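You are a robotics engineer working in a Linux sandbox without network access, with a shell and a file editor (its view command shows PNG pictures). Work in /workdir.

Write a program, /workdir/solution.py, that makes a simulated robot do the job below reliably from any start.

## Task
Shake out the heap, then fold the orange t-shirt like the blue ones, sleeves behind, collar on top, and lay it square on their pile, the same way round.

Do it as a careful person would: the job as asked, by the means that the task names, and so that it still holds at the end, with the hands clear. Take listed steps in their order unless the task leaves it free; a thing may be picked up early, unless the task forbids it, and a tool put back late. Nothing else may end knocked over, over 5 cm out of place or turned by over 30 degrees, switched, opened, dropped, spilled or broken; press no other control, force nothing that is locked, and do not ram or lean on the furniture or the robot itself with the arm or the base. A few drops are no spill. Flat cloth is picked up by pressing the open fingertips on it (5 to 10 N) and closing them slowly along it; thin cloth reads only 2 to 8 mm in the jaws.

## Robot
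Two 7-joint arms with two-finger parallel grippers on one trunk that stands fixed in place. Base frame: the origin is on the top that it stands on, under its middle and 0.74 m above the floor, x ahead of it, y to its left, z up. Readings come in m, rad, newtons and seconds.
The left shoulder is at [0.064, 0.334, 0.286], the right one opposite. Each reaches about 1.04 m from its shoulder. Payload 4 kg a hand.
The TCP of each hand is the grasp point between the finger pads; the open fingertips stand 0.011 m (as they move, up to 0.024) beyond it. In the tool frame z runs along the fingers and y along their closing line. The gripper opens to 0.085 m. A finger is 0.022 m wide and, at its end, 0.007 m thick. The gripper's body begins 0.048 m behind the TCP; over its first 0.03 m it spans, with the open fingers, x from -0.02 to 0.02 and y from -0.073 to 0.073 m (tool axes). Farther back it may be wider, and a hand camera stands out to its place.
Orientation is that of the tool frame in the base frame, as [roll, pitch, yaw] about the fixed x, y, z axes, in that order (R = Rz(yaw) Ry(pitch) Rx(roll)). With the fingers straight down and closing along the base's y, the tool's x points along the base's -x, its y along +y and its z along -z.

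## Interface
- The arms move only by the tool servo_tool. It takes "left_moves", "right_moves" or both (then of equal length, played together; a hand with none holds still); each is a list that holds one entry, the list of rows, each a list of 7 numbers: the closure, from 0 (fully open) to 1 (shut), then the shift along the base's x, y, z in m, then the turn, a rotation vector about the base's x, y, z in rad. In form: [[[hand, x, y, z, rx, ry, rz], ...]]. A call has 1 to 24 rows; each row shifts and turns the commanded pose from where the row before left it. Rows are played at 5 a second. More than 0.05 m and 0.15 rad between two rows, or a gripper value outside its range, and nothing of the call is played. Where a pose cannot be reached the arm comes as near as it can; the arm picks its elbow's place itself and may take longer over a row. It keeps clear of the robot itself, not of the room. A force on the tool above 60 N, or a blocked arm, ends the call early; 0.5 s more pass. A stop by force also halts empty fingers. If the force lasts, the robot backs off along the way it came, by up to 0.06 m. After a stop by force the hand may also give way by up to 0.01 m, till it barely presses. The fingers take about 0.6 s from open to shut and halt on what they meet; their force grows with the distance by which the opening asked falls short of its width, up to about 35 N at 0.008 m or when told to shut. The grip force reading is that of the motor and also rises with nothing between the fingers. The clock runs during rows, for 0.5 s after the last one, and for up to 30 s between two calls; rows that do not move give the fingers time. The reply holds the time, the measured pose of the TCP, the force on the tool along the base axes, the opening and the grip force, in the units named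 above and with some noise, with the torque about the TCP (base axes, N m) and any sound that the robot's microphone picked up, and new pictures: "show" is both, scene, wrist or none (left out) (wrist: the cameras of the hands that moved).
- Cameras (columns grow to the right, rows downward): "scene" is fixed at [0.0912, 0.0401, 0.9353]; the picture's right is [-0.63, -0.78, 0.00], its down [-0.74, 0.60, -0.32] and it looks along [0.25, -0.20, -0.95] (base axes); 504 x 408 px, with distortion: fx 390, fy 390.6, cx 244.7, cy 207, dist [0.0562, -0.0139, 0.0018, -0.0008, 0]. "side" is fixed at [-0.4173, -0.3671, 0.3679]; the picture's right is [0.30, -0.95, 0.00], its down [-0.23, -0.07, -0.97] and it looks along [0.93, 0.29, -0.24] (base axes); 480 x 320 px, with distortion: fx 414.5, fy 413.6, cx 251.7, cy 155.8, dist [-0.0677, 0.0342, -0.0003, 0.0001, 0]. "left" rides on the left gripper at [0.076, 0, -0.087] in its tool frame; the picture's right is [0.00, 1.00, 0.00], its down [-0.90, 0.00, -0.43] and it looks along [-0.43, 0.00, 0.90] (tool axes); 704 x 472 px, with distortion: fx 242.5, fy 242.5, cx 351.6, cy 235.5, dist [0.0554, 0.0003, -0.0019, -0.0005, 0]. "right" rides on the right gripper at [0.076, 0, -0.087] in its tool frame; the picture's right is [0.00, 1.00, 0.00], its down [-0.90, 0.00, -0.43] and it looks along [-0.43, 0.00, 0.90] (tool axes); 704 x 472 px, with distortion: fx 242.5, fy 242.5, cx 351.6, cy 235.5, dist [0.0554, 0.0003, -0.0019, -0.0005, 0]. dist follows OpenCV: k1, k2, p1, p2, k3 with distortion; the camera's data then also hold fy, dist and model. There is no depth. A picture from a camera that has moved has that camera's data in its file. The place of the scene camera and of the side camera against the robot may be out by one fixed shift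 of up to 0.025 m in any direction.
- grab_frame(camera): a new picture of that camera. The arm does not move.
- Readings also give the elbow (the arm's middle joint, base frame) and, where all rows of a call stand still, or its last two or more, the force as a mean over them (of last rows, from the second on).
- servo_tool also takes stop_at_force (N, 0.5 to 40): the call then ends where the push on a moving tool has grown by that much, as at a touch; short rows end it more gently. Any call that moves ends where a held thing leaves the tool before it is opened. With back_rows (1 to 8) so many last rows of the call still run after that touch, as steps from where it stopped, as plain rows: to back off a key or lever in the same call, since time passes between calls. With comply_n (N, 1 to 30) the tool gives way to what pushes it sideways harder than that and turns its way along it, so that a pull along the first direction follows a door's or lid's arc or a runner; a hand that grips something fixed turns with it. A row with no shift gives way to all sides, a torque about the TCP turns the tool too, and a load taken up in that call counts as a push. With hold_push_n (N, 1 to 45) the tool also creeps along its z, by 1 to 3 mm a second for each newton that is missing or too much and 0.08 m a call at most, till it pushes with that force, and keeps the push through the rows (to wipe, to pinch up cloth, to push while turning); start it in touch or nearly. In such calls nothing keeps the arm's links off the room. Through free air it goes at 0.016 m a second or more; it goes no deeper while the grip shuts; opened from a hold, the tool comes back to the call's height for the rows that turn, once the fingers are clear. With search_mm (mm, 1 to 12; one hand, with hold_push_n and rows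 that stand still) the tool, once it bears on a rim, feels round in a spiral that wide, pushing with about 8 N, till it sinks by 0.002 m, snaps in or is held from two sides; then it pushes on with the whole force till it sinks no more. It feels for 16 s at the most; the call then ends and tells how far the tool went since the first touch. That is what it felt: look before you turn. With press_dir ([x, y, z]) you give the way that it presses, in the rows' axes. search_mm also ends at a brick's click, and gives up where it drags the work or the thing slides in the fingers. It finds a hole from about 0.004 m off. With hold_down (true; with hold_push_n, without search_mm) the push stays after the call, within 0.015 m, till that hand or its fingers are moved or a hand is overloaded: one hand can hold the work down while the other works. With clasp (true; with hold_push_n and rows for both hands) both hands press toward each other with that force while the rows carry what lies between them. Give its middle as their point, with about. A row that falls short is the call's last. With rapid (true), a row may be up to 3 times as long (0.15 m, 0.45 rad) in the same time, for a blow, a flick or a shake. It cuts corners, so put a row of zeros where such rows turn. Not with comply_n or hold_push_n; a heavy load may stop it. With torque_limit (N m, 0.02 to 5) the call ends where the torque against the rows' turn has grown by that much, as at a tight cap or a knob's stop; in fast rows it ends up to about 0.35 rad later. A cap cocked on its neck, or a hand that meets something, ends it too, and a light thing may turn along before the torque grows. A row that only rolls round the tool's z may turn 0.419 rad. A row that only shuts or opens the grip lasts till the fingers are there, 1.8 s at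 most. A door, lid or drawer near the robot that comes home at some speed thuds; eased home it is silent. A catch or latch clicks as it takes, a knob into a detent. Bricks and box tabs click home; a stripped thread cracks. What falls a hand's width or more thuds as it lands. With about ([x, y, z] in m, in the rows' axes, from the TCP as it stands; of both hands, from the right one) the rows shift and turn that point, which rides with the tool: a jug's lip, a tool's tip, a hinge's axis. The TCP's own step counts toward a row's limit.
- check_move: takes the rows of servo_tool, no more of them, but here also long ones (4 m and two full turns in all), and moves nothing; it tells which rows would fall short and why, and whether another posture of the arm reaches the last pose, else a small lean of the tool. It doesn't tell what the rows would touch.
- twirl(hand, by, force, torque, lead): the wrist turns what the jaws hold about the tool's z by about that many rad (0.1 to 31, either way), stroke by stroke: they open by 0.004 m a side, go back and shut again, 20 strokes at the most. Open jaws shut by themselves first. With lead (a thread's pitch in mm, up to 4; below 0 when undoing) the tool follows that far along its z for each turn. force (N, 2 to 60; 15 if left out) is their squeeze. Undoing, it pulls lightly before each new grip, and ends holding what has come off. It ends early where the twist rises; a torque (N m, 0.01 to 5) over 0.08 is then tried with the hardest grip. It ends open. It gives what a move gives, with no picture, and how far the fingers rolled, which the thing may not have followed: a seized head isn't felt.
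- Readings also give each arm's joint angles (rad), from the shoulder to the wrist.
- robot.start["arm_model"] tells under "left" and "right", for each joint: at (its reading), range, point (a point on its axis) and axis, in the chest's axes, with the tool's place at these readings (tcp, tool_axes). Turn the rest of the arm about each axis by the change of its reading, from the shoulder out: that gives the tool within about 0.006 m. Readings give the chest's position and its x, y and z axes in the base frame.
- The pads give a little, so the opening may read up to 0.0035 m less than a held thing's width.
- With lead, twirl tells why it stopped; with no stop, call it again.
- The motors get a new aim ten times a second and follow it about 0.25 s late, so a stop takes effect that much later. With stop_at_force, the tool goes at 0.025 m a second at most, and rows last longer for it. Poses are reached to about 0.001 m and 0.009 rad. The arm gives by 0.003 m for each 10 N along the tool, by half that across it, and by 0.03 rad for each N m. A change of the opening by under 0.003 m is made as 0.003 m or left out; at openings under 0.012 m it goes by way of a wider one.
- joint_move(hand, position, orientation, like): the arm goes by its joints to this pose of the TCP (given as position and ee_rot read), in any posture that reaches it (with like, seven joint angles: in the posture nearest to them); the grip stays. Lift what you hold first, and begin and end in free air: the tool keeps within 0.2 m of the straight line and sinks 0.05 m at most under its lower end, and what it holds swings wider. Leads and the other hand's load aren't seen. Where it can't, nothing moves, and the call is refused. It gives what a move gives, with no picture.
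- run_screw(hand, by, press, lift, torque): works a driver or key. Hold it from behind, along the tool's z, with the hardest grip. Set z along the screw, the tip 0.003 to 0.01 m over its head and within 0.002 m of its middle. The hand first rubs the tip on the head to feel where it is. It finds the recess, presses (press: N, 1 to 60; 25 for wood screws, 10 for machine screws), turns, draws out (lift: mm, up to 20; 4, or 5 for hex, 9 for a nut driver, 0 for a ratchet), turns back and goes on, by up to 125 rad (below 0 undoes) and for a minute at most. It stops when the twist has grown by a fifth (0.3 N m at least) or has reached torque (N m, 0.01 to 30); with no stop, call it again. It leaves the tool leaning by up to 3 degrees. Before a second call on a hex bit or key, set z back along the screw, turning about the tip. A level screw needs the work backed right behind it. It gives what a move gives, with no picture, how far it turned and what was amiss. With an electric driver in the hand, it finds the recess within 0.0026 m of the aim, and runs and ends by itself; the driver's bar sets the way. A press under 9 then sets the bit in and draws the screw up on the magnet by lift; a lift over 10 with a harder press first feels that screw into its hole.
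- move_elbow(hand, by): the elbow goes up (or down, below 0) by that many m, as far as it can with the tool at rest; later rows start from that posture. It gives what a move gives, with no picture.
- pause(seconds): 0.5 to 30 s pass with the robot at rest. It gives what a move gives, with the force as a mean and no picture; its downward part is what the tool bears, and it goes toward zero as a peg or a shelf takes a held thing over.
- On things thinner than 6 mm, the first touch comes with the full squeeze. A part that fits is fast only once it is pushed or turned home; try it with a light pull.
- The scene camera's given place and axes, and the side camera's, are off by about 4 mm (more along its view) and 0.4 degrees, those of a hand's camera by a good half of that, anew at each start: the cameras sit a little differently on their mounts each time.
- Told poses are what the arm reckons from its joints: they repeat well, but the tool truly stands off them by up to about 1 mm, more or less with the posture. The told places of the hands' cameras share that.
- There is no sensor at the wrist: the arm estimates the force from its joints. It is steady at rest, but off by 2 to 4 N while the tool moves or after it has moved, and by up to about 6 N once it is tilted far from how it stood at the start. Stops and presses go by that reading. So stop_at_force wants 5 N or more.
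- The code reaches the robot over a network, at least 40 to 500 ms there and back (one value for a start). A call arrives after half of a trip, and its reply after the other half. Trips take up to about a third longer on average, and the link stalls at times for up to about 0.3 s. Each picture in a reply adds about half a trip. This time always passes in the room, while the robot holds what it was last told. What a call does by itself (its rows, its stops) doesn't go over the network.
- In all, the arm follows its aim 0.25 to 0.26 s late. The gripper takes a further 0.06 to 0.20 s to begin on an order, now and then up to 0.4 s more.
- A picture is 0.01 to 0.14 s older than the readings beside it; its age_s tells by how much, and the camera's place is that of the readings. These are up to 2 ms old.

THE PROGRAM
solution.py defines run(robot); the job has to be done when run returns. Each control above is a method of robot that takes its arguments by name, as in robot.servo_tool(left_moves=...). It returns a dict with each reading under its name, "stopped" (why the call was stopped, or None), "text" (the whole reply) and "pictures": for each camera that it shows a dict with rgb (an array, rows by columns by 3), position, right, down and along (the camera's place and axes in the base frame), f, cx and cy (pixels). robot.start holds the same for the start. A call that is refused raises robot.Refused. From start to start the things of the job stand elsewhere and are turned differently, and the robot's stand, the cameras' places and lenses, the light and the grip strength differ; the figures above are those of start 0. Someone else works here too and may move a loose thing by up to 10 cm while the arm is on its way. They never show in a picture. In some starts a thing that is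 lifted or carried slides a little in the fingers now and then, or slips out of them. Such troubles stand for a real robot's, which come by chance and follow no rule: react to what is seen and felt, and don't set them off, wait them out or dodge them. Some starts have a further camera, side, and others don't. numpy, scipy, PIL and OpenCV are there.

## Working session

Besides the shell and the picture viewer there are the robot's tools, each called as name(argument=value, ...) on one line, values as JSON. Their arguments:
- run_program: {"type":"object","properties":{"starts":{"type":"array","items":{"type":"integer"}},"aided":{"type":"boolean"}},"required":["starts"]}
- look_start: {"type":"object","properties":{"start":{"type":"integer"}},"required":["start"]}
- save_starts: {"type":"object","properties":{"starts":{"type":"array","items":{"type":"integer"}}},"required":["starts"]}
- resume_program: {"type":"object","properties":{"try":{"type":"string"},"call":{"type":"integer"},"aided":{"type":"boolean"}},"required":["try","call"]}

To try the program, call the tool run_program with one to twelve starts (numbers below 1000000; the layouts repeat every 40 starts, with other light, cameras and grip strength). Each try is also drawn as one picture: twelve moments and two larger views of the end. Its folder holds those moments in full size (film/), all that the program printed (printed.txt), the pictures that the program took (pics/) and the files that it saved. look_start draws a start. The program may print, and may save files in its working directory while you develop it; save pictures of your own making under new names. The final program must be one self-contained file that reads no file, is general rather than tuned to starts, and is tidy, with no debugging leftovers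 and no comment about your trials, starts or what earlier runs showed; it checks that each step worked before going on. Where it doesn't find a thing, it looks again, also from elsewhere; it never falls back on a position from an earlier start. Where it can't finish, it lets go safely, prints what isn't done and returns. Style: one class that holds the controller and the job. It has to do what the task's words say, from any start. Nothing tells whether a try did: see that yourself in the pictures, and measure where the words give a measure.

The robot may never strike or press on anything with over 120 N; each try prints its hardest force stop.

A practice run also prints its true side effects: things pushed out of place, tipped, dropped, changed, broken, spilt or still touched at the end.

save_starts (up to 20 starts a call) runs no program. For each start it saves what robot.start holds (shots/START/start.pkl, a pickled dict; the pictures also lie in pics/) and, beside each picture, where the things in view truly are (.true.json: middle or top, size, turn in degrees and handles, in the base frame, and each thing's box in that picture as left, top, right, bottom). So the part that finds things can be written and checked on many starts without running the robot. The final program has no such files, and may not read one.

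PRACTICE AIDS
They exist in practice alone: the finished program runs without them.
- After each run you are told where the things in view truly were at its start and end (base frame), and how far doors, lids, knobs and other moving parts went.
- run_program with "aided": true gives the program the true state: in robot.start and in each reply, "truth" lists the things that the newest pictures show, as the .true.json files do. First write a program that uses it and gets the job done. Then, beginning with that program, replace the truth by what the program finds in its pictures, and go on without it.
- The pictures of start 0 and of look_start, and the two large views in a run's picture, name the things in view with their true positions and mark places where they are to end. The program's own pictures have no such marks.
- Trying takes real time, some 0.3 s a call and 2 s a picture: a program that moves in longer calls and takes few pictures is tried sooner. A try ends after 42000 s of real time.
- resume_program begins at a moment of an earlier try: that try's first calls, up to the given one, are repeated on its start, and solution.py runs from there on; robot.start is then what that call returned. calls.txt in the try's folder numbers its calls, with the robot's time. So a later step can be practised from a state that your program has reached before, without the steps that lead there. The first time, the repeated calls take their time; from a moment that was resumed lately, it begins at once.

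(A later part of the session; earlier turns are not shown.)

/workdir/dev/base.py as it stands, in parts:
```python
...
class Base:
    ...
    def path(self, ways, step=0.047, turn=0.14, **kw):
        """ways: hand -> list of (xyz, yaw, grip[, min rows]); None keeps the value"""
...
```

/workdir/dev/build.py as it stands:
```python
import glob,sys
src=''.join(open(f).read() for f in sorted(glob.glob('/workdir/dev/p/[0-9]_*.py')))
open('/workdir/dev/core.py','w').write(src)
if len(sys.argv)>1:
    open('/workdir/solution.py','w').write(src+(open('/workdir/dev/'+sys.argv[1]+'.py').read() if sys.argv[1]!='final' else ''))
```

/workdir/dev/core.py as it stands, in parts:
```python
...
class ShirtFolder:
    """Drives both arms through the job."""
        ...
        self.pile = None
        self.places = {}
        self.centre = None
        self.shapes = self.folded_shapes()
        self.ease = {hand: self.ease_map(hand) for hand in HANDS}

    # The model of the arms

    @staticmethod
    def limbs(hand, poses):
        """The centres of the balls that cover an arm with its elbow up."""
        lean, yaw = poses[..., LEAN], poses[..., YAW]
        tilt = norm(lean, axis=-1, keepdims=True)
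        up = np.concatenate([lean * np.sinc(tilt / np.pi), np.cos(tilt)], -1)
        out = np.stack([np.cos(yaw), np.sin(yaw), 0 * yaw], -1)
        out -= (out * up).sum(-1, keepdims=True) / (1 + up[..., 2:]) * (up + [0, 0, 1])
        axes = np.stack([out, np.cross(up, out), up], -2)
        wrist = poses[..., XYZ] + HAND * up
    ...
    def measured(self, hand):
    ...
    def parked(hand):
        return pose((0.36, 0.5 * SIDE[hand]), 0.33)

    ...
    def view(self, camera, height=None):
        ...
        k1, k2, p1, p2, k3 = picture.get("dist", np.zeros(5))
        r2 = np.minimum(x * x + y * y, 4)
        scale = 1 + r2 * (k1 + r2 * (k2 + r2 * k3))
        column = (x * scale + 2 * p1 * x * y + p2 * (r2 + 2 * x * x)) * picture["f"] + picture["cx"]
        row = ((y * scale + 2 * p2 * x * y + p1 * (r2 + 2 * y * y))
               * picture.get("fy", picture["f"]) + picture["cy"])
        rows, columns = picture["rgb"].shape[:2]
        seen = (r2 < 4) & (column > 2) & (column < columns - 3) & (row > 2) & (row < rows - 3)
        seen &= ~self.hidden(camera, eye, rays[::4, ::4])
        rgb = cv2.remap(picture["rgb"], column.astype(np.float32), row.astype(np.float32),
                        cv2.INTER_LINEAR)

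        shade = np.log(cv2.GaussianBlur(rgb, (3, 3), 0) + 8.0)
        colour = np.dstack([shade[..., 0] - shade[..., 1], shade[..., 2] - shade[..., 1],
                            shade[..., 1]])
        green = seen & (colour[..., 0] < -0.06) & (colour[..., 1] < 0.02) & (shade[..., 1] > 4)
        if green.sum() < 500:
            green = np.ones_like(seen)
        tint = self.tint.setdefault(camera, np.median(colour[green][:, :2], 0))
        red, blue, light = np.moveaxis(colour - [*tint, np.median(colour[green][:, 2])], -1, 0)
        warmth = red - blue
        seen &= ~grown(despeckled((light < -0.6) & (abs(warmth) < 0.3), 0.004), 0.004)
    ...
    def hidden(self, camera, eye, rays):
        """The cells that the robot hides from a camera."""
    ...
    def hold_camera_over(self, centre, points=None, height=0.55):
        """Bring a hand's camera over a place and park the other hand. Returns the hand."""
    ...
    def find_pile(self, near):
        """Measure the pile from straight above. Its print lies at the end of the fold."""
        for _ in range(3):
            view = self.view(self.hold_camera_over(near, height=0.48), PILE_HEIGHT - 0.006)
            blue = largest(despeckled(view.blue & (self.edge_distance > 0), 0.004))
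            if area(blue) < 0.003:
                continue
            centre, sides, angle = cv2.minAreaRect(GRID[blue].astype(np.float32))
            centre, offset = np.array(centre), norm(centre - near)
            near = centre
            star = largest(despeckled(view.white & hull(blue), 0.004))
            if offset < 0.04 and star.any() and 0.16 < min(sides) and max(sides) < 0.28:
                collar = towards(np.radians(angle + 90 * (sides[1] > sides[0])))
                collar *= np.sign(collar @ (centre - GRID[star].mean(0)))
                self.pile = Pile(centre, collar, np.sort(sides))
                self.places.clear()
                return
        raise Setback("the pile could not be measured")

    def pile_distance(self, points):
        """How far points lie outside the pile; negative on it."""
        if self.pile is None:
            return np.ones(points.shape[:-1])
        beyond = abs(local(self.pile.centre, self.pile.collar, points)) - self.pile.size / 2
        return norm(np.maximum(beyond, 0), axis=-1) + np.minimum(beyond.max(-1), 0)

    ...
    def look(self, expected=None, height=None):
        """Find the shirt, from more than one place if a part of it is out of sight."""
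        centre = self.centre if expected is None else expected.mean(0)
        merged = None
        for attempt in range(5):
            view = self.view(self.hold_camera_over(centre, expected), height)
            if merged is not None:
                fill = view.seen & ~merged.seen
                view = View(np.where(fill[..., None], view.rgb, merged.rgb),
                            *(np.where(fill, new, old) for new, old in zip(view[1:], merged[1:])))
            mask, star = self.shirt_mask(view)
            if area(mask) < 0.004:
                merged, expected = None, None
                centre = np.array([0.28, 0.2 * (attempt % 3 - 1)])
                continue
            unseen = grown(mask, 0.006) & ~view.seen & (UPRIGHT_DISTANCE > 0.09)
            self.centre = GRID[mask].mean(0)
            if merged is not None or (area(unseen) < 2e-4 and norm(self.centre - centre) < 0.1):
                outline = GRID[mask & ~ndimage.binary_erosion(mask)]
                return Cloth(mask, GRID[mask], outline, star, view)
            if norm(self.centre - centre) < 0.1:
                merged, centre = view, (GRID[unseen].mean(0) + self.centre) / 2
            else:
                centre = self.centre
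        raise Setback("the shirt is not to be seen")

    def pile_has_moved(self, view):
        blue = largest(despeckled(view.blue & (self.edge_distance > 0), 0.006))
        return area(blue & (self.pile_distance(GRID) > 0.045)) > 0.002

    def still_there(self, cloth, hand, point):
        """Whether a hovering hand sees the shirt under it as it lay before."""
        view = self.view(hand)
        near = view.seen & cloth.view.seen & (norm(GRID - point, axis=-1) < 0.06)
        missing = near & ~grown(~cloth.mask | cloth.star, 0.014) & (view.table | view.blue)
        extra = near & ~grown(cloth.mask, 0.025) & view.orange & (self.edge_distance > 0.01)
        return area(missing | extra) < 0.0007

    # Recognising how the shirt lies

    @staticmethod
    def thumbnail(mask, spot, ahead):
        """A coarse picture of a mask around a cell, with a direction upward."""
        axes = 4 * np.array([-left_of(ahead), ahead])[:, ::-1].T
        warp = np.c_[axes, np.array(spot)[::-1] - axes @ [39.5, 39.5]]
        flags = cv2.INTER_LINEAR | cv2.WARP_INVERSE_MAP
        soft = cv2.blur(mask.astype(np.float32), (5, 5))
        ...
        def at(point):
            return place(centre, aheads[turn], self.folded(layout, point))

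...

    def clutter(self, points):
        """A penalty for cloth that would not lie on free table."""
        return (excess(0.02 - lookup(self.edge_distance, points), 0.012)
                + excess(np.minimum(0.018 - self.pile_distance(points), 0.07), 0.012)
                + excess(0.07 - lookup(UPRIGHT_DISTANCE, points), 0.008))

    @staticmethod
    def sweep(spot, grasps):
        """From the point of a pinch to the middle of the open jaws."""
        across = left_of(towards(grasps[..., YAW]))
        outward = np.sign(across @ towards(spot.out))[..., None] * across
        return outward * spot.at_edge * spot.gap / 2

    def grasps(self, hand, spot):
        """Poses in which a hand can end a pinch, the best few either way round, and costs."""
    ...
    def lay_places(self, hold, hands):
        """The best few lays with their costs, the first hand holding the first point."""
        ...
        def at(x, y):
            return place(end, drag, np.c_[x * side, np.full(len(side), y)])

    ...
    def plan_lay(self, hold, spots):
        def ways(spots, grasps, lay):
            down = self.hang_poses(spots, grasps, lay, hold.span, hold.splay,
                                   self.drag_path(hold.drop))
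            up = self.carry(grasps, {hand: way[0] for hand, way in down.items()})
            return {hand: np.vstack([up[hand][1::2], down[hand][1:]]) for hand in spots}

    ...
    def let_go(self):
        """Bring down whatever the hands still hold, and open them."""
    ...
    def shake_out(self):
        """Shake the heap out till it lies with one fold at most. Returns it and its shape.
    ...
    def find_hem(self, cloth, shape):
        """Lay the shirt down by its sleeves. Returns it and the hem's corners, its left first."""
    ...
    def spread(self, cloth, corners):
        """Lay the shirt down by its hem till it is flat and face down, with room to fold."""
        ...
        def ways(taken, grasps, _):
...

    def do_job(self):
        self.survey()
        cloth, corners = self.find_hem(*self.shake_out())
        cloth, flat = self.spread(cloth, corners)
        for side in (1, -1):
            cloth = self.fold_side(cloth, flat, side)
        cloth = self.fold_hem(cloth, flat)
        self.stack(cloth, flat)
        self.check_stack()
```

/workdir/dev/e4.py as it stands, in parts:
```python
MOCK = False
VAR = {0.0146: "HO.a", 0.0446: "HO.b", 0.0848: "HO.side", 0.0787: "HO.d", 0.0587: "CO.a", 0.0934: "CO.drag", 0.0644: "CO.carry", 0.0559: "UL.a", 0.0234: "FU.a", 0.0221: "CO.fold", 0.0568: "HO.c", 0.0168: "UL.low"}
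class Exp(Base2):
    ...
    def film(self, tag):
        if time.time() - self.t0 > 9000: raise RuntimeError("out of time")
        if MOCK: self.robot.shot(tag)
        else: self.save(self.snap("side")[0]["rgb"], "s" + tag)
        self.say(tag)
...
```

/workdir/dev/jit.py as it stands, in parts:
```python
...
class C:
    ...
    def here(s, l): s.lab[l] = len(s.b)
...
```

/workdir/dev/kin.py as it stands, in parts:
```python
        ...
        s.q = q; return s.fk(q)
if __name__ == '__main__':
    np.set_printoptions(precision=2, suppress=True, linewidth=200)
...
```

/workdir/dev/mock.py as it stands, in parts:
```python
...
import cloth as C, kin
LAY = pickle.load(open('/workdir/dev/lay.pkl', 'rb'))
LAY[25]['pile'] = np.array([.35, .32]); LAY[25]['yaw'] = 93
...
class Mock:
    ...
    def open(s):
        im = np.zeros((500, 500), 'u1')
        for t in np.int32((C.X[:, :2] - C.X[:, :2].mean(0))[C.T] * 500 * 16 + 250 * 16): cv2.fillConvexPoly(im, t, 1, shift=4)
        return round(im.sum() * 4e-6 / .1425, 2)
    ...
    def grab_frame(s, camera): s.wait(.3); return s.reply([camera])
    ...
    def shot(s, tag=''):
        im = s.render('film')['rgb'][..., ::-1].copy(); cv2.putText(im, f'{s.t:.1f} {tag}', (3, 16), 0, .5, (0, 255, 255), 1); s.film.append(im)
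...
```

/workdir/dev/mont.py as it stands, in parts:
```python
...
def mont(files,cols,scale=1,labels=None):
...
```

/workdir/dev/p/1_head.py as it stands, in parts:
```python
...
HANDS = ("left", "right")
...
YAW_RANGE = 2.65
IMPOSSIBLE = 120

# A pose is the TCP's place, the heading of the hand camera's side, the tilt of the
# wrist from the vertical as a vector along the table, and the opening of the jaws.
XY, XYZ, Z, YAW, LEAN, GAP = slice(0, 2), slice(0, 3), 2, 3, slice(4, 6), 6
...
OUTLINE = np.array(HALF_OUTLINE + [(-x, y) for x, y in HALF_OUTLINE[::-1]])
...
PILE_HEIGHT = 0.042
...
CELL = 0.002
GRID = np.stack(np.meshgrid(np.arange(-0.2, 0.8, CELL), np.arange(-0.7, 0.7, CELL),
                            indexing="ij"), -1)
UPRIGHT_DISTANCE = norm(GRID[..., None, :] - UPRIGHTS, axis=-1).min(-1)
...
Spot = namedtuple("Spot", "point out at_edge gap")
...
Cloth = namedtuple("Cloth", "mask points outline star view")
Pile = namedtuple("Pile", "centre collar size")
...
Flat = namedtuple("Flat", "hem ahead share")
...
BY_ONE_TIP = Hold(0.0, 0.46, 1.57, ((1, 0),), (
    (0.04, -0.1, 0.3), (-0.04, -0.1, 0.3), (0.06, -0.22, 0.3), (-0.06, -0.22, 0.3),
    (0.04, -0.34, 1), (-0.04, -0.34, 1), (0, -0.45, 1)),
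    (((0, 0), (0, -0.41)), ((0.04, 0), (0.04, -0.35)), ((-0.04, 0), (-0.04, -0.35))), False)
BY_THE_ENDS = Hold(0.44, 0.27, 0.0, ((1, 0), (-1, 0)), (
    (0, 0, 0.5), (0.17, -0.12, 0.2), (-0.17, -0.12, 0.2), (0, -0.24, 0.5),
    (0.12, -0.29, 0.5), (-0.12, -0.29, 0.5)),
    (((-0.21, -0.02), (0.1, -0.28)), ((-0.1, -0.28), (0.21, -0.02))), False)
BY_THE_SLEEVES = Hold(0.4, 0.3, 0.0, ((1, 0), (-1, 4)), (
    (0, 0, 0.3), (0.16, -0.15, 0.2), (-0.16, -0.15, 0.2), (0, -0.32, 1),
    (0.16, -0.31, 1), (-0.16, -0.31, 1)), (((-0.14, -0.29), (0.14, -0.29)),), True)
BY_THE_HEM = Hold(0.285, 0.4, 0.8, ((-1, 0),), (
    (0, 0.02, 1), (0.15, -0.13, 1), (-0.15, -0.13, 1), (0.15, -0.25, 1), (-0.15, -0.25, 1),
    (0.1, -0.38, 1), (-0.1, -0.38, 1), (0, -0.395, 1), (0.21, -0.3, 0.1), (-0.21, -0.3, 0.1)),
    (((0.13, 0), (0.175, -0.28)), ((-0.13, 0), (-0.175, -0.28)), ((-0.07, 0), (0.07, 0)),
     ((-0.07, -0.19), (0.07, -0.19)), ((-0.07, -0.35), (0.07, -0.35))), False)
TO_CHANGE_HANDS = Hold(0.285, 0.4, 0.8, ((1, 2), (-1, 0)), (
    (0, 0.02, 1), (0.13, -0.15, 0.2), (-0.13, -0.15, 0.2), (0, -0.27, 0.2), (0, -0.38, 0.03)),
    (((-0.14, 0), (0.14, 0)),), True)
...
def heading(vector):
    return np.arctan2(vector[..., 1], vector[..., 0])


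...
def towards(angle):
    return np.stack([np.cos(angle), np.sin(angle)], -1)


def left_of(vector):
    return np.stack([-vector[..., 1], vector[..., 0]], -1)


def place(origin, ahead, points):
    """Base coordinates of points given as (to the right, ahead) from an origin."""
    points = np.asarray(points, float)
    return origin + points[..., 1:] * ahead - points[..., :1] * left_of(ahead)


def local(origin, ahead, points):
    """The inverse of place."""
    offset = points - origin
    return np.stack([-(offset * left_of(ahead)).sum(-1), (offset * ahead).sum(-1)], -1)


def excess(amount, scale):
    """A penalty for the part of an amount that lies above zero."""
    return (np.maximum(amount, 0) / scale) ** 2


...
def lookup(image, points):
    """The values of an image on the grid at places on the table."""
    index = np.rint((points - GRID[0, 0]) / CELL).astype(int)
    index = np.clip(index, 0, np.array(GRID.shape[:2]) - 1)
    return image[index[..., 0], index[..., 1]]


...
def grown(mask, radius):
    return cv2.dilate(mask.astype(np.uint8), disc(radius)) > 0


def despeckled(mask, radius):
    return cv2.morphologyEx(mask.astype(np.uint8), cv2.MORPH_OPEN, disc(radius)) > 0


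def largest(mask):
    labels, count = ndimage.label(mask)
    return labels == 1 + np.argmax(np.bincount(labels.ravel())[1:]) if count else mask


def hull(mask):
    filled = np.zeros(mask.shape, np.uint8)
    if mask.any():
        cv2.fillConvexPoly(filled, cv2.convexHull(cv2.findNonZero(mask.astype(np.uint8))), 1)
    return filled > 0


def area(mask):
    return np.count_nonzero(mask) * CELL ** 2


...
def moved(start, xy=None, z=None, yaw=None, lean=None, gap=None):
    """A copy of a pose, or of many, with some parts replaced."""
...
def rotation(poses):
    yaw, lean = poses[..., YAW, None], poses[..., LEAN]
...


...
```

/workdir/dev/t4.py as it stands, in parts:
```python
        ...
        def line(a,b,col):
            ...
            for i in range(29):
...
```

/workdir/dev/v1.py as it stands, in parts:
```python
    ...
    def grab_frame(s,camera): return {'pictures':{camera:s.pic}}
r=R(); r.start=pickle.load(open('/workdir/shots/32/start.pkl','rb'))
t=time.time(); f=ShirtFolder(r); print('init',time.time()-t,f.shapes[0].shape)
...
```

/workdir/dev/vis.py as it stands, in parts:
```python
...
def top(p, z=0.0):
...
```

```bash
cd /workdir; python3 - <<'E'
p='/workdir/dev/p/6_job.py'; s=open(p).read()
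s=s[:s.index('    def do_job(self):')]+'''    def do_job(self):
        if self.pile is None:
            self.survey()
        cloth, corners = self.find_hem(*self.shake_out())
        cloth, flat = self.spread(cloth, corners)
        for side in (1, -1):
            cloth = self.fold_side(cloth, flat, side)
        cloth = self.fold_hem(cloth, flat)
        self.find_pile(self.pile.centre)
        self.stack(cloth, flat)
        self.check_stack()

    def work(self):
        """Do the job, starting over after a setback for as long as there is time."""
        while True:
            try:
                self.do_job()
                break
            except Setback as setback:
                self.let_go()
                if self.reading["t"] > TIME_LIMIT:
                    print(f"The shirt is not folded on the pile: {setback}.")
                    break
        self.play({hand: [moved(here, z=max(here[Z], 0.25))] for hand, here in self.at.items()})


def run(robot):
    ShirtFolder(robot).work()
'''
open(p,'w').write(s)
p='/workdir/dev/p/1_head.py'; s=open(p).read()
s=s.replace("IMPOSSIBLE = 120\n","IMPOSSIBLE = 120\nTIME_LIMIT = 1200\n")
open(p,'w').write(s)
p='/workdir/dev/p/3_vision.py'; s=open(p).read()
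s=s.replace('''            view = self.view(self.hold_camera_over(centre, expected), height)
''','''            view = self.view(self.hold_camera_over(centre, expected), height)
            if self.pile_has_moved(view):
                self.find_pile(GRID[self.blue_mask(view)].mean(0))
                view = self.view(self.hold_camera_over(centre, expected), height)
''')
s=s.replace('''    def pile_has_moved(self, view):
        blue = largest(despeckled(view.blue & (self.edge_distance > 0), 0.006))
        return area(blue & (self.pile_distance(GRID) > 0.045)) > 0.002
''','''    def blue_mask(self, view):
        return largest(despeckled(view.blue & (self.edge_distance > 0), 0.004))

    def pile_has_moved(self, view):
        distance = self.pile_distance(GRID)
        return (area(self.blue_mask(view) & (distance > 0.045)) > 0.001
                or area(despeckled(view.table & (distance < -0.012), 0.004)) > 0.001)
''')
s=s.replace("blue = largest(despeckled(view.blue & (self.edge_distance > 0), 0.004))\n            if area(blue)","blue = self.blue_mask(view)\n            if area(blue)")
s=s.replace("        return area(missing | extra) < 0.0007","        return area(missing | extra) < 0.0007 and not self.pile_has_moved(view)")
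open(p,'w').write(s)
E
cat > dev/dbg.py <<'E'


import time, pickle, traceback
CAP = 5200
MOCK = False
class Stop(Exception): pass
class Spy:
    def __init__(s, robot, owner): s.robot, s.owner, s.start, s.Refused, s.n = robot, owner, robot.start, robot.Refused, 0
    def __getattr__(s, k):
        def call(**kw):
            s.n += 1
            r = getattr(s.robot, k)(**kw); o = s.owner
            o.hist.append((k, kw, {a: b for a, b in r.items() if a != "pictures"}))
            for t in r.get("truth") or []:
                if "orange" in t["name"]: o.truth = t
            if r.get("stopped"): o.log("    stopped:", r["stopped"][:90], [r[h + "_force"] for h in HANDS])
            if k == "joint_move": o.log("    joint_move", kw["hand"], np.round(kw["like"], 2), r[kw["hand"] + "_joint angles"])
            if k == "grab_frame": o.pic = r["pictures"][kw["camera"]]["rgb"]
            return r
        return call
def px(p): i = (np.asarray(p) - GRID[0, 0]) / CELL; return (int(699 - i[1]), int(499 - i[0]))
class Dbg(ShirtFolder):
    def __init__(s, robot):
        s.f = open("log.txt", "w"); s.t0 = time.time(); s.hist = []; s.n = 0; s.truth = None; s.tag = "heap"; s.im = None; s.raw = robot
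        super().__init__(Spy(robot, s))
    def log(s, *a): print(*a, file=s.f, flush=True)
    def say(s, tag):
        L = s.reading
        s.log(f"[{L['t']:.0f}s {time.time()-s.t0:.0f} #{s.robot.n}] {tag}", *[f"{h[0]} {np.round(L[h+'_position'],3).tolist()} F{L[h+'_force']} w{L[h+'_grip_width']}" for h in HANDS])
    def save(s, bgr, tag):
        s.n += 1; s.file = f"m{s.n:02d}_{tag}.png"; cv2.imwrite(s.file, bgr)
    def snap(s, tag):
        if MOCK: s.raw.shot(tag); s.save(s.raw.film[-1], "s" + tag); return
        cam = "side" if "side" in s.robot.start["pictures"] else "scene"
        s.save(s.robot.grab_frame(camera=cam)["pictures"][cam]["rgb"][..., ::-1], "s" + tag)
    def play(s, ways, **kw):
        goal = {h: np.array(w[-1]) for h, w in ways.items()}
        r = super().play(ways, **kw)
        for h in goal:
            m = s.measured(h); e = norm(m[XYZ] - goal[h][XYZ]); a = (rotation(m) * rotation(goal[h]).inv()).magnitude()
            if not r and (e > .007 or a > .08): s.log("    SHORT", h, round(e, 3), round(a, 2), goal[h].round(2), s.reading[h + "_joint angles"])
        return r
    def route(s, ways, start=None, fixed_end=False):
        r = super().route(ways, start, fixed_end)
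        if start is None and not fixed_end and r[0] > 12: s.log("    route cost", round(r[0], 1))
        return r
    def look(s, expected=None, height=None):
        c = super().look(expected, height); s.say("looked " + s.tag)
        s.im = c.view.rgb[::-1, ::-1, ::-1].copy(); s.save(s.im, s.tag); s.top = s.file
        t = s.truth
        if t: s.log("   truth", {k: t[k] for k in ("own_corners", "neck", "lies_open", "top_z") if k in t}, "area", round(area(c.mask), 3), "star", round(area(c.star), 4))
        pickle.dump(s.hist, open("hist.pkl", "wb"))
        if time.time() - s.t0 > CAP: raise Stop
        return c
    def survey(s):
        super().survey(); s.say("surveyed"); s.log("   table", round(area(s.edge_distance > 0), 3))
        np.save("edge.npy", s.edge_distance.astype("f2"))
    def find_pile(s, near): super().find_pile(near); s.log("   pile", s.pile.centre.round(3), np.degrees(heading(s.pile.collar)).round(1), s.pile.size.round(3))
    def plan(s, spots, choices, ways):
        t = time.time(); p = super().plan(spots, choices, ways)
        s.log(f"   plan {p.cost:.1f} ({time.time()-t:.1f}s)", [q.point.round(3).tolist() for q in spots], p.spots and {h[0]: p.grasps[h][:6].round(2).tolist() for h in p.spots}, p.choice and (p.choice.end.round(2), np.degrees(heading(p.choice.drag)).round(), p.choice.side))
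        return p
    def pinch(s, cloth, plan):
        if plan.spots and s.im is not None:
            for h, q in plan.spots.items():
                g = plan.grasps[h]; m = g[XY] + s.sweep(q, g); j = left_of(towards(g[YAW])) * q.gap / 2
                cv2.line(s.im, px(m - j), px(m + j), (0, 0, 255) if h == "left" else (255, 0, 0), 1)
            cv2.imwrite(s.top, s.im)
        super().pinch(cloth, plan); s.say("pinched")
    def still_there(s, cloth, hand, point):
        r = super().still_there(cloth, hand, point)
        if not r: s.save(s.view(hand).rgb[::-1, ::-1, ::-1], "moved")
        return r
    def stretch(s, limit):
        a = norm(s.at["left"][XY] - s.at["right"][XY]); r = super().stretch(limit); s.say(f"stretched {a:.3f} -> {r:.3f}"); return r
    def lay(s, cloth, hold, plan):
        s.tag = {BY_ONE_TIP: "rope", BY_THE_ENDS: "diam", BY_THE_SLEEVES: "sleeves", BY_THE_HEM: "flat", TO_CHANGE_HANDS: "swap"}.get(hold, "lay")
        r = super().lay(cloth, hold, plan); s.say("laid"); return r
    def recognise(s, cloth, drag):
        r = super().recognise(cloth, drag); s.log("   shape", round(float(r.match), 2), r.face_up, [p is not None for p in r.corners + r.cuffs]); return r
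    def fit_flat(s, cloth, collar):
        r = super().fit_flat(cloth, collar); x = local(r.hem, r.ahead, cloth.points)[:, 0]
        s.log("   flat", r.hem.round(3), np.degrees(heading(r.ahead)).round(1), round(r.share, 2), round(x.min(), 3), round(x.max(), 3)); return r
    def look_at_flat(s, flat, start=0.0):
        c, q = super().look_at_flat(flat, start); s.log("   extent", q.min(0).round(3), q.max(0).round(3)); return c, q
    def fold_side(s, *a): s.tag = "side"; return super().fold_side(*a)
    def fold_hem(s, *a): s.tag = "half"; return super().fold_hem(*a)
    def stack(s, *a): s.tag = "end"; return super().stack(*a)
    def release(s, *a, **k):
        if s.tag in ("end",): s.snap("down")
        return super().release(*a, **k)
    def check_stack(s):
        try: super().check_stack(); s.log("STACK OK")
        except Setback as e: s.log("STACK BAD", e)
        raise Stop
    def do_job(s):
        try: super().do_job()
        except Setback as e: s.say("SETBACK " + str(e)[:80]); s.tag = "again"; raise
def run(robot):
    e = Dbg(robot)
    try: e.work()
    except Stop: pass
    except Exception: e.log(traceback.format_exc()); print("error")
    pickle.dump(e.hist, open("hist.pkl", "wb")); e.say("end")
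E
cat > dev/x5.py <<'E'
import sys,time; sys.path.insert(0,'/workdir/dev')
import mock; from mock import Mock, os
S=int(sys.argv[1]); mode=sys.argv[2] if len(sys.argv)>2 else ''
G={}; exec(open('/workdir/dev/core.py').read()+open('/workdir/dev/dbg.py').read().replace('MOCK = False','MOCK = True'),G)
class Proxy:
    def __init__(s,m): s.m=m; s.start=m.start; s.Refused=m.Refused; s.film=m.film; s.shot=m.shot
    def __getattr__(s,k): return lambda **kw: getattr(s.m,k)(**kw)
d=f'/workdir/runs/mock_start{S}'; os.system(f'rm -rf {d}'); os.makedirs(d); os.chdir(d)
m=Mock(S,bend=.018); t=time.time(); G['run'](Proxy(m))
open('log.txt','a').write('\n'.join(map(str,m.notes))+f'\nmingap {m.mingap} t {m.t} real {time.time()-t}\n')
E
python3 dev/build.py; (OMP_NUM_THREADS=1 timeout 100 python3 dev/x5.py 32 &  OMP_NUM_THREADS=1 timeout 100 python3 dev/x5.py 0; wait); cat runs/mock_start32/log.txt runs/mock_start0/log.txt
```

```text
    joint_move left [ 0.18  0.07  0.    1.51  0.    1.56 -0.  ] [0.176, 0.072, 0.002, 1.507, -0.0, 1.562, 0.004]
    joint_move right [-0.52  0.09  0.    1.69  0.    1.36  0.52] [-0.518, 0.089, 0.002, 1.692, -0.0, 1.362, 0.519]
   pile [0.426 0.242] 174.0 [0.196 0.236]
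[26s 8 #11] surveyed l [0.399, 0.269, 0.393] F[0.6, -0.9, 0.6] w0.085 r [0.36, -0.5, 0.33] F[-0.6, 0.6, 0.3] w0.085
   table 0.708
    joint_move left [-0.52  0.09  0.    1.69  0.    1.36  0.52] [-0.518, 0.089, 0.002, 1.691, 0.0, 1.362, 0.519]
    joint_move right [ 0.62  0.17  0.    1.17  0.    1.8  -0.  ] [0.618, 0.172, 0.001, 1.167, -0.0, 1.803, 0.003]
[44s 9 #16] looked heap l [0.36, 0.5, 0.33] F[-0.1, -0.3, -1.4] w0.085 r [0.368, -0.11, 0.463] F[-0.9, 1.2, -0.6] w0.085
   truth {'own_corners': [[0.31200000643730164, -0.14399999380111694, 0.0020000000949949026], [0.3310000002384186, -0.1720000058412552, 0.012000000104308128], [0.3370000123977661, -0.2160000056028366, 0.0020000000949949026], [0.36800000071525574, -0.0729999989271164, 0.0020000000949949026]], 'neck': [0.4309999942779541, -0.17599999904632568, 0.010999999940395355], 'lies_open': np.float64(0.25), 'top_z': 0.08425043523311615} area 0.036 star 0.0001
   plan 0.5 (1.6s) [[0.486, -0.178]] {'l': [0.49, -0.18, 0.03, -0.51, 0.0, -0.0]} (array([ 0.55, -0.06]), np.float64(0.0), np.float64(1.0))
[55s 16 #21] pinched l [0.486, -0.178, 0.026] F[-1.2, -0.6, 1.1] w0.005 r [0.36, -0.5, 0.33] F[-0.1, 0.7, 0.4] w0.085
[68s 53 #25] laid l [0.564, -0.06, 0.132] F[-1.1, 0.3, -0.2] w0.036 r [0.36, -0.5, 0.33] F[-0.9, 0.1, -0.3] w0.085
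    joint_move left [0.96 0.43 0.   0.8  0.   1.91 0.5 ] [0.955, 0.43, 0.0, 0.803, -0.0, 1.909, 0.507]
    joint_move right [-0.52  0.09  0.    1.69  0.    1.36  0.52] [-0.518, 0.088, 0.002, 1.692, -0.0, 1.361, 0.519]
[86s 54 #30] looked rope l [0.332, -0.056, 0.463] F[1.3, -1.6, 0.9] w0.085 r [0.36, -0.5, 0.33] F[0.5, 0.4, -1.1] w0.085
   truth {'own_corners': [[0.19599999487400055, -0.08699999749660492, 0.0020000000949949026], [0.18000000715255737, -0.013000000268220901, 0.02199999988079071], [0.4659999907016754, -0.16500000655651093, 0.007000000216066837], [0.4050000011920929, -0.09300000220537186, 0.0020000000949949026]], 'neck': [0.5130000114440918, -0.10300000011920929, 0.0020000000949949026], 'lies_open': np.float64(0.41), 'top_z': 0.03170124068856239} area 0.06 star 0.0
   plan 0.5 (0.0s) [[0.192, -0.01]] {'l': [0.19, -0.01, 0.03, -0.24, 0.0, -0.0]} (array([ 0.46, -0.14]), np.float64(0.0), np.float64(1.0))
[96s 60 #35] pinched l [0.192, -0.01, 0.026] F[0.7, 0.4, 2.5] w0.005 r [0.36, -0.5, 0.33] F[-0.2, -0.2, -0.4] w0.085
[109s 83 #39] laid l [0.468, -0.14, 0.132] F[-0.2, -0.5, -0.6] w0.036 r [0.36, -0.5, 0.33] F[-0.5, 0.3, 1.4] w0.085
    joint_move right [ 0.82 -0.12  0.    1.47  0.    1.79  0.51] [0.814, -0.122, 0.003, 1.471, 0.0, 1.793, 0.512]
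[121s 84 #43] looked rope l [0.36, 0.5, 0.33] F[0.2, -1.1, 0.7] w0.085 r [0.235, -0.144, 0.463] F[0.8, -0.2, 0.5] w0.085
   truth {'own_corners': [[0.5090000033378601, -0.18700000643730164, 0.004999999888241291], [0.49900001287460327, -0.09799999743700027, 0.0020000000949949026], [0.25699999928474426, -0.1420000046491623, 0.0020000000949949026], [0.26899999380111694, -0.14499999582767487, 0.007000000216066837]], 'neck': [0.16699999570846558, -0.11999999731779099, 0.0020000000949949026], 'lies_open': np.float64(0.42), 'top_z': 0.033947546035051346} area 0.061 star 0.0031
   plan 0.5 (0.0s) [[0.142, -0.087]] {'l': [0.14, -0.09, 0.03, -3.06, -0.0, -0.0]} (array([ 0.46, -0.14]), np.float64(0.0), np.float64(1.0))
[125s 85 #46] SETBACK the shirt or the pile has been moved l [0.142, -0.086, 0.123] F[-1.3, -1.0, -1.0] w0.05 r [0.36, -0.5, 0.33] F[-0.3, 1.4, 0.4] w0.085
[133s 86 #50] looked again l [0.36, 0.5, 0.33] F[1.4, -0.1, 0.6] w0.085 r [0.316, -0.114, 0.463] F[-1.8, -1.2, 0.3] w0.085
   truth {'own_corners': [[0.5090000033378601, -0.18700000643730164, 0.004999999888241291], [0.49900001287460327, -0.09799999743700027, 0.0020000000949949026], [0.25699999928474426, -0.1420000046491623, 0.0020000000949949026], [0.26899999380111694, -0.14499999582767487, 0.007000000216066837]], 'neck': [0.16699999570846558, -0.11999999731779099, 0.0020000000949949026], 'lies_open': np.float64(0.42), 'top_z': 0.033947546035051346} area 0.061 star 0.0032
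   plan 0.5 (0.1s) [[0.494, -0.178]] {'l': [0.49, -0.18, 0.03, -0.51, 0.0, -0.0]} (array([ 0.55, -0.06]), np.float64(0.0), np.float64(1.0))
[137s 87 #53] SETBACK the shirt or the pile has been moved l [0.494, -0.178, 0.123] F[1.3, 0.9, 0.1] w0.05 r [0.36, -0.5, 0.33] F[1.0, 0.4, -0.8] w0.085
[144s 87 #57] looked again l [0.36, 0.5, 0.33] F[1.2, 1.4, -0.5] w0.085 r [0.315, -0.114, 0.463] F[0.3, 1.1, 0.5] w0.085
   truth {'own_corners': [[0.5090000033378601, -0.18700000643730164, 0.004999999888241291], [0.49900001287460327, -0.09799999743700027, 0.0020000000949949026], [0.25699999928474426, -0.1420000046491623, 0.0020000000949949026], [0.26899999380111694, -0.14499999582767487, 0.007000000216066837]], 'neck': [0.16699999570846558, -0.11999999731779099, 0.0020000000949949026], 'lies_open': np.float64(0.42), 'top_z': 0.033947546035051346} area 0.061 star 0.0032
   plan 0.5 (0.1s) [[0.494, -0.178]] {'l': [0.49, -0.18, 0.03, -0.51, 0.0, -0.0]} (array([ 0.55, -0.06]), np.float64(0.0), np.float64(1.0))
[149s 88 #60] SETBACK the shirt or the pile has been moved l [0.494, -0.178, 0.123] F[1.0, 0.0, 0.6] w0.05 r [0.36, -0.5, 0.33] F[0.6, 0.7, -0.0] w0.085
[156s 89 #64] looked again l [0.36, 0.5, 0.33] F[1.0, -0.2, -1.2] w0.085 r [0.315, -0.114, 0.463] F[-0.5, -0.0, 0.6] w0.085
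   truth {'own_corners': [[0.5090000033378601, -0.18700000643730164, 0.004999999888241291], [0.49900001287460327, -0.09799999743700027, 0.0020000000949949026], [0.25699999928474426, -0.1420000046491623, 0.0020000000949949026], [0.26899999380111694, -0.14499999582767487, 0.007000000216066837]], 'neck': [0.16699999570846558, -0.11999999731779099, 0.0020000000949949026], 'lies_open': np.float64(0.42), 'top_z': 0.033947546035051346} area 0.061 star 0.0032
   plan 0.5 (0.1s) [[0.494, -0.178]] {'l': [0.49, -0.18, 0.03, -0.51, 0.0, -0.0]} (array([ 0.55, -0.06]), np.float64(0.0), np.float64(1.0))
[167s 94 #69] pinched l [0.494, -0.178, 0.026] F[0.8, -0.6, 3.2] w0.005 r [0.36, -0.5, 0.33] F[-0.4, 0.7, 0.8] w0.085
    joint_move left [0.51 0.43 0.   1.02 0.   1.68 0.  ] [0.511, 0.433, 0.0, 1.026, -0.0, 1.682, 0.003]
    joint_move right [-0.52  0.09  0.    1.69  0.    1.36  0.52] [-0.518, 0.089, 0.002, 1.692, -0.0, 1.362, 0.519]
   pile [0.503 0.055] 123.9 [0.195 0.236]
[26s 10 #11] surveyed l [0.486, 0.09, 0.393] F[-0.0, 0.8, -0.1] w0.085 r [0.36, -0.5, 0.33] F[-1.1, 1.4, 0.5] w0.085
   table 0.641
    joint_move left [-0.52  0.09  0.    1.69  0.    1.36  0.52] [-0.518, 0.089, 0.002, 1.691, -0.0, 1.362, 0.52]
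    joint_move right [ 0.98 -0.31  0.    1.6   0.    1.85 -0.  ] [0.98, -0.308, 0.004, 1.602, 0.001, 1.847, 0.004]
[44s 11 #16] looked heap l [0.36, 0.5, 0.33] F[-0.5, -0.0, -0.8] w0.085 r [0.157, -0.185, 0.463] F[-0.7, 0.0, -0.4] w0.085
   truth {'own_corners': [[0.26100000739097595, -0.061000000685453415, 0.0020000000949949026], [0.12800000607967377, -0.14800000190734863, 0.0020000000949949026], [0.12600000202655792, -0.2290000021457672, 0.0020000000949949026], [0.20999999344348907, -0.2919999957084656, 0.0020000000949949026]], 'neck': [0.13199999928474426, -0.13699999451637268, 0.032999999821186066], 'lies_open': np.float64(0.32), 'top_z': 0.05873055011034012} area 0.047 star 0.0017
   plan 0.5 (1.2s) [[0.246, -0.071]] {'l': [0.25, -0.07, 0.03, 0.73, 0.0, 0.0]} (array([ 0.46, -0.14]), np.float64(0.0), np.float64(1.0))
[55s 16 #21] pinched l [0.246, -0.071, 0.026] F[-0.7, -0.2, 1.6] w0.005 r [0.36, -0.5, 0.33] F[-0.3, -1.2, -0.2] w0.085
[68s 28 #25] laid l [0.468, -0.14, 0.132] F[-1.0, 0.9, 1.2] w0.036 r [0.36, -0.5, 0.33] F[1.1, -0.5, 0.2] w0.085
    joint_move left [-0.52  0.09  0.    1.69  0.    1.36  0.52] [-0.518, 0.089, 0.002, 1.691, -0.0, 1.362, 0.52]
[79s 29 #29] looked rope l [0.36, 0.5, 0.33] F[-0.1, -0.8, 0.3] w0.085 r [0.235, -0.144, 0.463] F[0.0, -0.4, 0.1] w0.085
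   truth {'own_corners': [[0.4690000116825104, -0.1420000046491623, 0.0020000000949949026], [0.2150000035762787, -0.1420000046491623, 0.0020000000949949026], [-0.004999999888241291, -0.06400000303983688, 0.0020000000949949026], [0.25200000405311584, -0.15000000596046448, 0.0020000000949949026]], 'neck': [0.05700000002980232, -0.22200000286102295, 0.004999999888241291], 'lies_open': np.float64(0.59), 'top_z': 0.03325605019927025} area 0.086 star 0.003
   plan 12.5 (0.1s) [[-0.004, -0.055]] {'l': [0.02, -0.07, 0.03, -1.07, 0.17, -0.32]} (array([ 0.36, -0.3 ]), np.float64(-83.0), np.float64(1.0))
[91s 33 #34] pinched l [0.023, -0.074, 0.027] F[1.3, 0.1, 6.0] w0.005 r [0.36, -0.5, 0.33] F[0.5, 0.1, -0.2] w0.085
[105s 60 #38] laid l [0.361, -0.312, 0.132] F[0.5, -0.6, -0.6] w0.036 r [0.36, -0.5, 0.33] F[-0.2, -0.5, -0.9] w0.085
    joint_move left [-0.52  0.09  0.    1.69  0.    1.36  0.52] [-0.518, 0.089, 0.002, 1.691, -0.0, 1.362, 0.52]
    joint_move right [ 0.75  0.14  0.    1.21  0.    1.8  -0.51] [0.744, 0.137, 0.001, 1.209, -0.0, 1.795, -0.502]
[124s 61 #43] looked rope l [0.36, 0.5, 0.33] F[-0.7, 1.4, 0.8] w0.085 r [0.327, -0.083, 0.463] F[-1.0, -1.1, -0.8] w0.085
   truth {'own_corners': [[0.26600000262260437, 0.13899999856948853, 0.013000000268220901], [0.35899999737739563, -0.05400000140070915, 0.0020000000949949026], [0.37599998712539673, -0.3019999861717224, 0.023000000044703484], [0.3479999899864197, 0.04600000008940697, 0.0020000000949949026]], 'neck': [0.4449999928474426, -0.16599999368190765, 0.003000000026077032], 'lies_open': np.float64(0.4), 'top_z': 0.04032879322767258} area 0.059 star 0.0034
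   plan 0.3 (3.1s) [[0.359, -0.31], [0.263, 0.122]] {'r': [0.36, -0.31, 0.03, -1.41, 0.0, -0.0], 'l': [0.26, 0.12, 0.03, -1.62, -0.0, -0.0]} (array([ 0.2 , -0.25]), np.float64(-105.0), np.float64(1.0))
[134s 75 #49] pinched l [0.263, 0.122, 0.026] F[0.4, 0.2, 0.8] w0.005 r [0.359, -0.31, 0.026] F[1.6, 1.1, 0.5] w0.005
```

```bash
cd /workdir; python3 - <<'E'
p='/workdir/dev/p/3_vision.py'; s=open(p).read()
s=s.replace('''        seen &= ~self.hidden(camera, eye, rays[::4, ::4])
''','''        seen &= ~self.hidden(camera, eye, rays[::4, ::4])
        if height is None:
            for z in (PILE_HEIGHT / 2, PILE_HEIGHT):
                passes = eye[XY] + rays[..., XY] * (z - eye[Z]) / rays[..., 2:]
                seen &= (level > z) | (self.pile_distance(passes) > -0.003)
''')
a=s.index("    def still_there("); b=s.index("    # Recognising how")
s=s[:a]+'''    def still_there(self, cloth, hand, point):
        """Whether a hovering hand sees the shirt and the pile as they lay before."""
        view = self.view(hand)
        near = view.seen & cloth.view.seen & (norm(GRID - point, axis=-1) < 0.07)
        missing = near & ~grown(~cloth.mask, 0.014) & view.table
        extra = near & ~grown(cloth.mask, 0.04) & view.orange & (self.edge_distance > 0.01)
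        return area(missing | extra) < 0.0006 and not self.pile_has_moved(view)

'''+s[b:]
open(p,'w').write(s)
p='/workdir/dev/p/4_plan.py'; s=open(p).read()
a=s.index("    def clutter("); b=s.index("    @staticmethod\n    def sweep")
s=s[:a]+'''    def clutter(self, points):
        """A penalty for cloth that would not lie on free table, a slight one if only just."""
        gaps = np.array([lookup(self.edge_distance, points),
                         np.maximum(self.pile_distance(points), -0.05),
                         1.5 * (lookup(UPRIGHT_DISTANCE, points) - 0.058)])
        return (excess(0.018 - gaps, 0.012) + excess(0.11 - gaps, 0.09)).sum(0)

'''+s[b:]
open(p,'w').write(s)
p='/workdir/dev/p/1_head.py'; s=open(p).read()
s=s.replace("(0.04, -0.34, 1), (-0.04, -0.34, 1), (0, -0.45, 1)),\n    (((0, 0), (0, -0.41)),","(0.05, -0.35, 1), (-0.05, -0.35, 1), (0, -0.47, 1)),\n    (((0, 0), (0, -0.44)),")
open(p,'w').write(s)
E
python3 dev/build.py
cat > dev/k1.py <<'E'
"""nominal plans on all layouts"""
import sys,time,pickle; sys.path.insert(0,'/workdir/dev')
from core import *; from mont import mont
LAY = pickle.load(open('/workdir/dev/lay.pkl', 'rb')); LAY[25]['pile'] = np.array([.35, .32]); LAY[25]['yaw'] = 93
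class R: pass
r=R(); r.start=pickle.load(open('/workdir/shots/32/start.pkl','rb')); f=ShirtFolder(r)
def px(p): i=(np.asarray(p)-GRID[0,0])/CELL; return np.int32(np.stack([699-i[...,1],499-i[...,0]],-1))
def setup(k):
    L=LAY[k]; e=float(np.nanmedian(L['edge'][:2])); r2=2**.5
    if L['straight']: poly=np.array([(e,.6),(e,-.6),(e-.24,-.6),(e-.62,-.22),(-.15,-.22),(-.15,.22),(e-.62,.22),(e-.24,.6)])
    else:
        uv=lambda u,v:((u+v)/r2,(v-u)/r2); poly=np.array([uv(e,.58),uv(e,-.62),(-.24,-.55),(-.24,.1),(-.05,.29),(.58*r2-.29,.29)])
    m=np.zeros(GRID.shape[:2],'u1'); cv2.fillPoly(m,[np.int32((poly-GRID[0,0])[:,::-1]/CELL)],1); top=hull(m>0)
    f.edge_distance=CELL*(ndimage.distance_transform_edt(top)-ndimage.distance_transform_edt(~top))
    f.pile=Pile(np.array(L['pile']),towards(np.radians(L['yaw']+90)),np.array([.193,.233])); f.places.clear(); f.at={h:f.parked(h) for h in HANDS}
    im=np.zeros(top.shape+(3,),'u1'); im[top]=(90,130,90); im[f.pile_distance(GRID)<0]=(200,130,60); im[UPRIGHT_DISTANCE<.047]=200
    return im[::-1,::-1].copy()
def shirt(hem,ahead,P=OUTLINE):
    m=np.zeros(GRID.shape[:2],'u1'); cv2.fillPoly(m,[np.int32((place(hem,ahead,P)-GRID[0,0])[:,::-1]/CELL)],1); m=m>0
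    return Cloth(m,GRID[m],GRID[m&~ndimage.binary_erosion(m)],m&False,None)
class Done(Exception): pass
costs=[]
def pinch(cloth,plan): costs.append(plan); raise Done
f.pinch=pinch
def cost(fn,*a):
    try: fn(*a)
    except Done: pass
    p=costs[-1]; return f"{p.cost:5.1f}"+(f"({max(norm(g[LEAN]) for g in p.grasps.values()):.2f})" if p.spots else '(----)')
if __name__=='__main__':
  out=[]
  for k in map(int,sys.argv[1].split(',')):
    im=setup(k); t=time.time(); tx=f'{k:2d}'
    c,l=f.lay_places(BY_ONE_TIP,('left',))[0]; cv2.arrowedLine(im,px(l.end-.45*l.drag).tolist(),px(l.end).tolist(),(0,0,0),2); tx+=f' rope {c:4.1f}'
    sp=[Spot(l.end,heading(l.drag),False,.05),Spot(l.end-.42*l.drag,heading(-l.drag),False,.05)]; p=f.plan_lay(BY_THE_ENDS,sp); l=p.choice; tx+=f' ends {p.cost:5.1f}'
    cv2.polylines(im,[px(place(l.end,l.drag,[(-.22,0),(.22,0),(0,-.28)]))],True,(0,255,255),1)
    best=[]
    for s in (1,-1):
        for o in (1,-1):
            sp=[Spot(place(l.end,l.drag,(s*.2,-.03)),heading(place(0,l.drag,(s,0))),False,.06),Spot(place(l.end,l.drag,(-s*.1,-.26)),heading(place(0,l.drag,(-s*.6,-1))),False,.06)][::o]
            best.append(f.plan_lay(BY_THE_SLEEVES,sp))
    tx+=' sl '+' '.join(f'{p.cost:5.1f}' for p in best); tx+=' hem'
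    for p in best:
        if not p.spots: tx+='   ---'; continue
        l=p.choice; cv2.polylines(im,[px(place(l.end,l.drag,[(-.2,0),(.2,0),(.15,-.3),(-.15,-.3)]))],True,(255,0,255) if l.side>0 else (255,255,0),1)
        sp=[Spot(place(l.end,l.drag,(x*l.side,-.28)),heading(-l.drag),True,.036) for x in (-.135,.135)]; q=f.plan_lay(BY_THE_HEM,sp); tx+=f' {q.cost:5.1f}'
    l=q.choice if q.spots else f.lay_places(BY_THE_HEM,HANDS)[0][1]; fl=Flat(l.end+.026*l.drag,-l.drag,1); cv2.polylines(im,[px(place(fl.hem,fl.ahead,OUTLINE))],True,(0,140,255),2)
    tx+=f' th {np.degrees(heading(fl.ahead)):4.0f} side '+' '.join(cost(f.fold_side,shirt(fl.hem,fl.ahead),fl,s) for s in (1,-1))
    box=lambda y:[(-.096,y),(.096,y),(.096,.415),(-.096,.415)]
    tx+=' half '+cost(f.fold_hem,shirt(fl.hem,fl.ahead,box(0)),fl)+' stack '+cost(f.stack,shirt(fl.hem,fl.ahead,box(.185)),fl)
    print(tx,f'{time.time()-t:.0f}s',flush=True); cv2.putText(im,str(k),(150,90),0,1,(255,255,255),2); out.append(im[50:440,90:600])
  cv2.imwrite(f'/workdir/v/{sys.argv[2]}.png',mont(out,4,.7))
E
export OMP_NUM_THREADS=1; python3 dev/k1.py 0,3,6,12,15,18,20,29 a > /tmp/a.txt & python3 dev/k1.py 1,13,25,32,34,36,39,19 b > /tmp/b.txt; wait; cat /tmp/a.txt /tmp/b.txt; python3 -c "
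import cv2,numpy as np
cv2.imwrite('v/a.png',np.vstack([cv2.imread('v/a.png'),cv2.imread('v/b.png')]))"
```

```text
 0 rope  0.0 ends   0.8 sl   1.5   0.6   1.2   2.1 hem   5.8  13.9   9.5   5.1 th  142 side   0.1(0.00)   0.9(0.12) half   5.1(0.24) stack   5.6(0.24) 12s
 3 rope  0.1 ends   1.7 sl   2.1   0.8   1.3   3.5 hem   7.2   7.8   7.8   7.2 th -165 side   0.3(0.12)   1.2(0.00) half   0.9(0.12) stack   1.8(0.12) 11s
 6 rope  0.1 ends   0.5 sl   1.8   0.6   1.2   2.6 hem   8.5   8.8   8.8   8.5 th  135 side   0.1(0.00)   0.1(0.00) half   4.5(0.24) stack  28.9(0.24) 11s
12 rope  0.1 ends   0.8 sl   2.0   0.6   1.2   3.1 hem   6.4   6.4   6.4   6.4 th   38 side   4.8(0.00)   0.1(0.00) half   1.7(0.24) stack   3.3(0.24) 13s
15 rope  0.1 ends   2.2 sl   5.0   3.6   0.5   2.0 hem   7.7  11.1  12.9   7.7 th -150 side   5.1(0.00)   7.3(0.00) half   3.0(0.24) stack  18.5(0.12) 9s
18 rope  0.1 ends   0.8 sl   2.1   0.6   1.2   3.1 hem   7.3   8.1   8.1   5.9 th -158 side   0.1(0.00)   5.0(0.00) half   1.7(0.24) stack   5.0(0.12) 11s
20 rope  0.1 ends   1.1 sl   2.1   1.0   2.3   4.5 hem   8.0   8.9  11.8   8.0 th -150 side   0.1(0.00)   3.5(0.00) half   2.0(0.24) stack  30.8(0.12) 8s
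29 rope  0.3 ends   1.3 sl   2.7   0.9   1.0   3.5 hem   8.4   9.4   9.4   8.4 th -150 side   1.5(0.00)   3.5(0.00) half   1.6(0.24) stack  25.2(0.24) 9s
 1 rope  0.0 ends   0.4 sl   0.8   0.8   2.8   3.0 hem   3.8   5.6   5.2   5.2 th   60 side   1.4(0.24)   5.5(0.24) half   2.7(0.36) stack   0.8(0.12) 10s
13 rope  0.0 ends   0.5 sl   0.6   0.6   0.6   0.5 hem   4.1   1.5   1.5   4.1 th  -68 side   6.0(0.36)   1.4(0.00) half   1.2(0.12) stack   0.7(0.12) 8s
25 rope  0.0 ends   0.5 sl   0.8   0.6   0.6   0.7 hem   3.7   2.2   2.2   3.7 th  -60 side   6.1(0.36)   0.8(0.12) half   2.8(0.36) stack   0.7(0.12) 8s
32 rope  0.0 ends   0.4 sl   0.2   0.5   0.3   0.2 hem   1.7   0.4   0.4   1.7 th  -23 side   0.1(0.00)   0.4(0.00) half  11.5(0.24) stack   0.4(0.12) 10s
34 rope  0.0 ends   0.2 sl   0.5   0.3   0.3   0.5 hem   0.4   2.3   2.3   0.4 th  128 side   2.3(0.00)   0.1(0.00) half   1.7(0.24) stack   2.7(0.12) 10s
36 rope  0.1 ends   0.8 sl   2.1   0.6   1.2   3.1 hem   6.6   6.6   6.6   6.6 th   45 side   3.9(0.00)   0.1(0.00) half   1.7(0.24) stack   1.7(0.24) 11s
39 rope  0.1 ends   0.8 sl   1.6   1.5   0.5   1.2 hem   6.4   6.1   6.4   5.9 th  -83 side  11.6(0.36)   2.1(0.00) half   1.6(0.12) stack   3.2(0.24) 7s
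19 rope  0.1 ends   1.1 sl   2.1   1.0   2.3   4.5 hem   7.6   7.9  10.8   7.6 th -150 side   0.1(0.00)   0.1(0.00) half   1.6(0.24) stack   2.1(0.12) 7s
```

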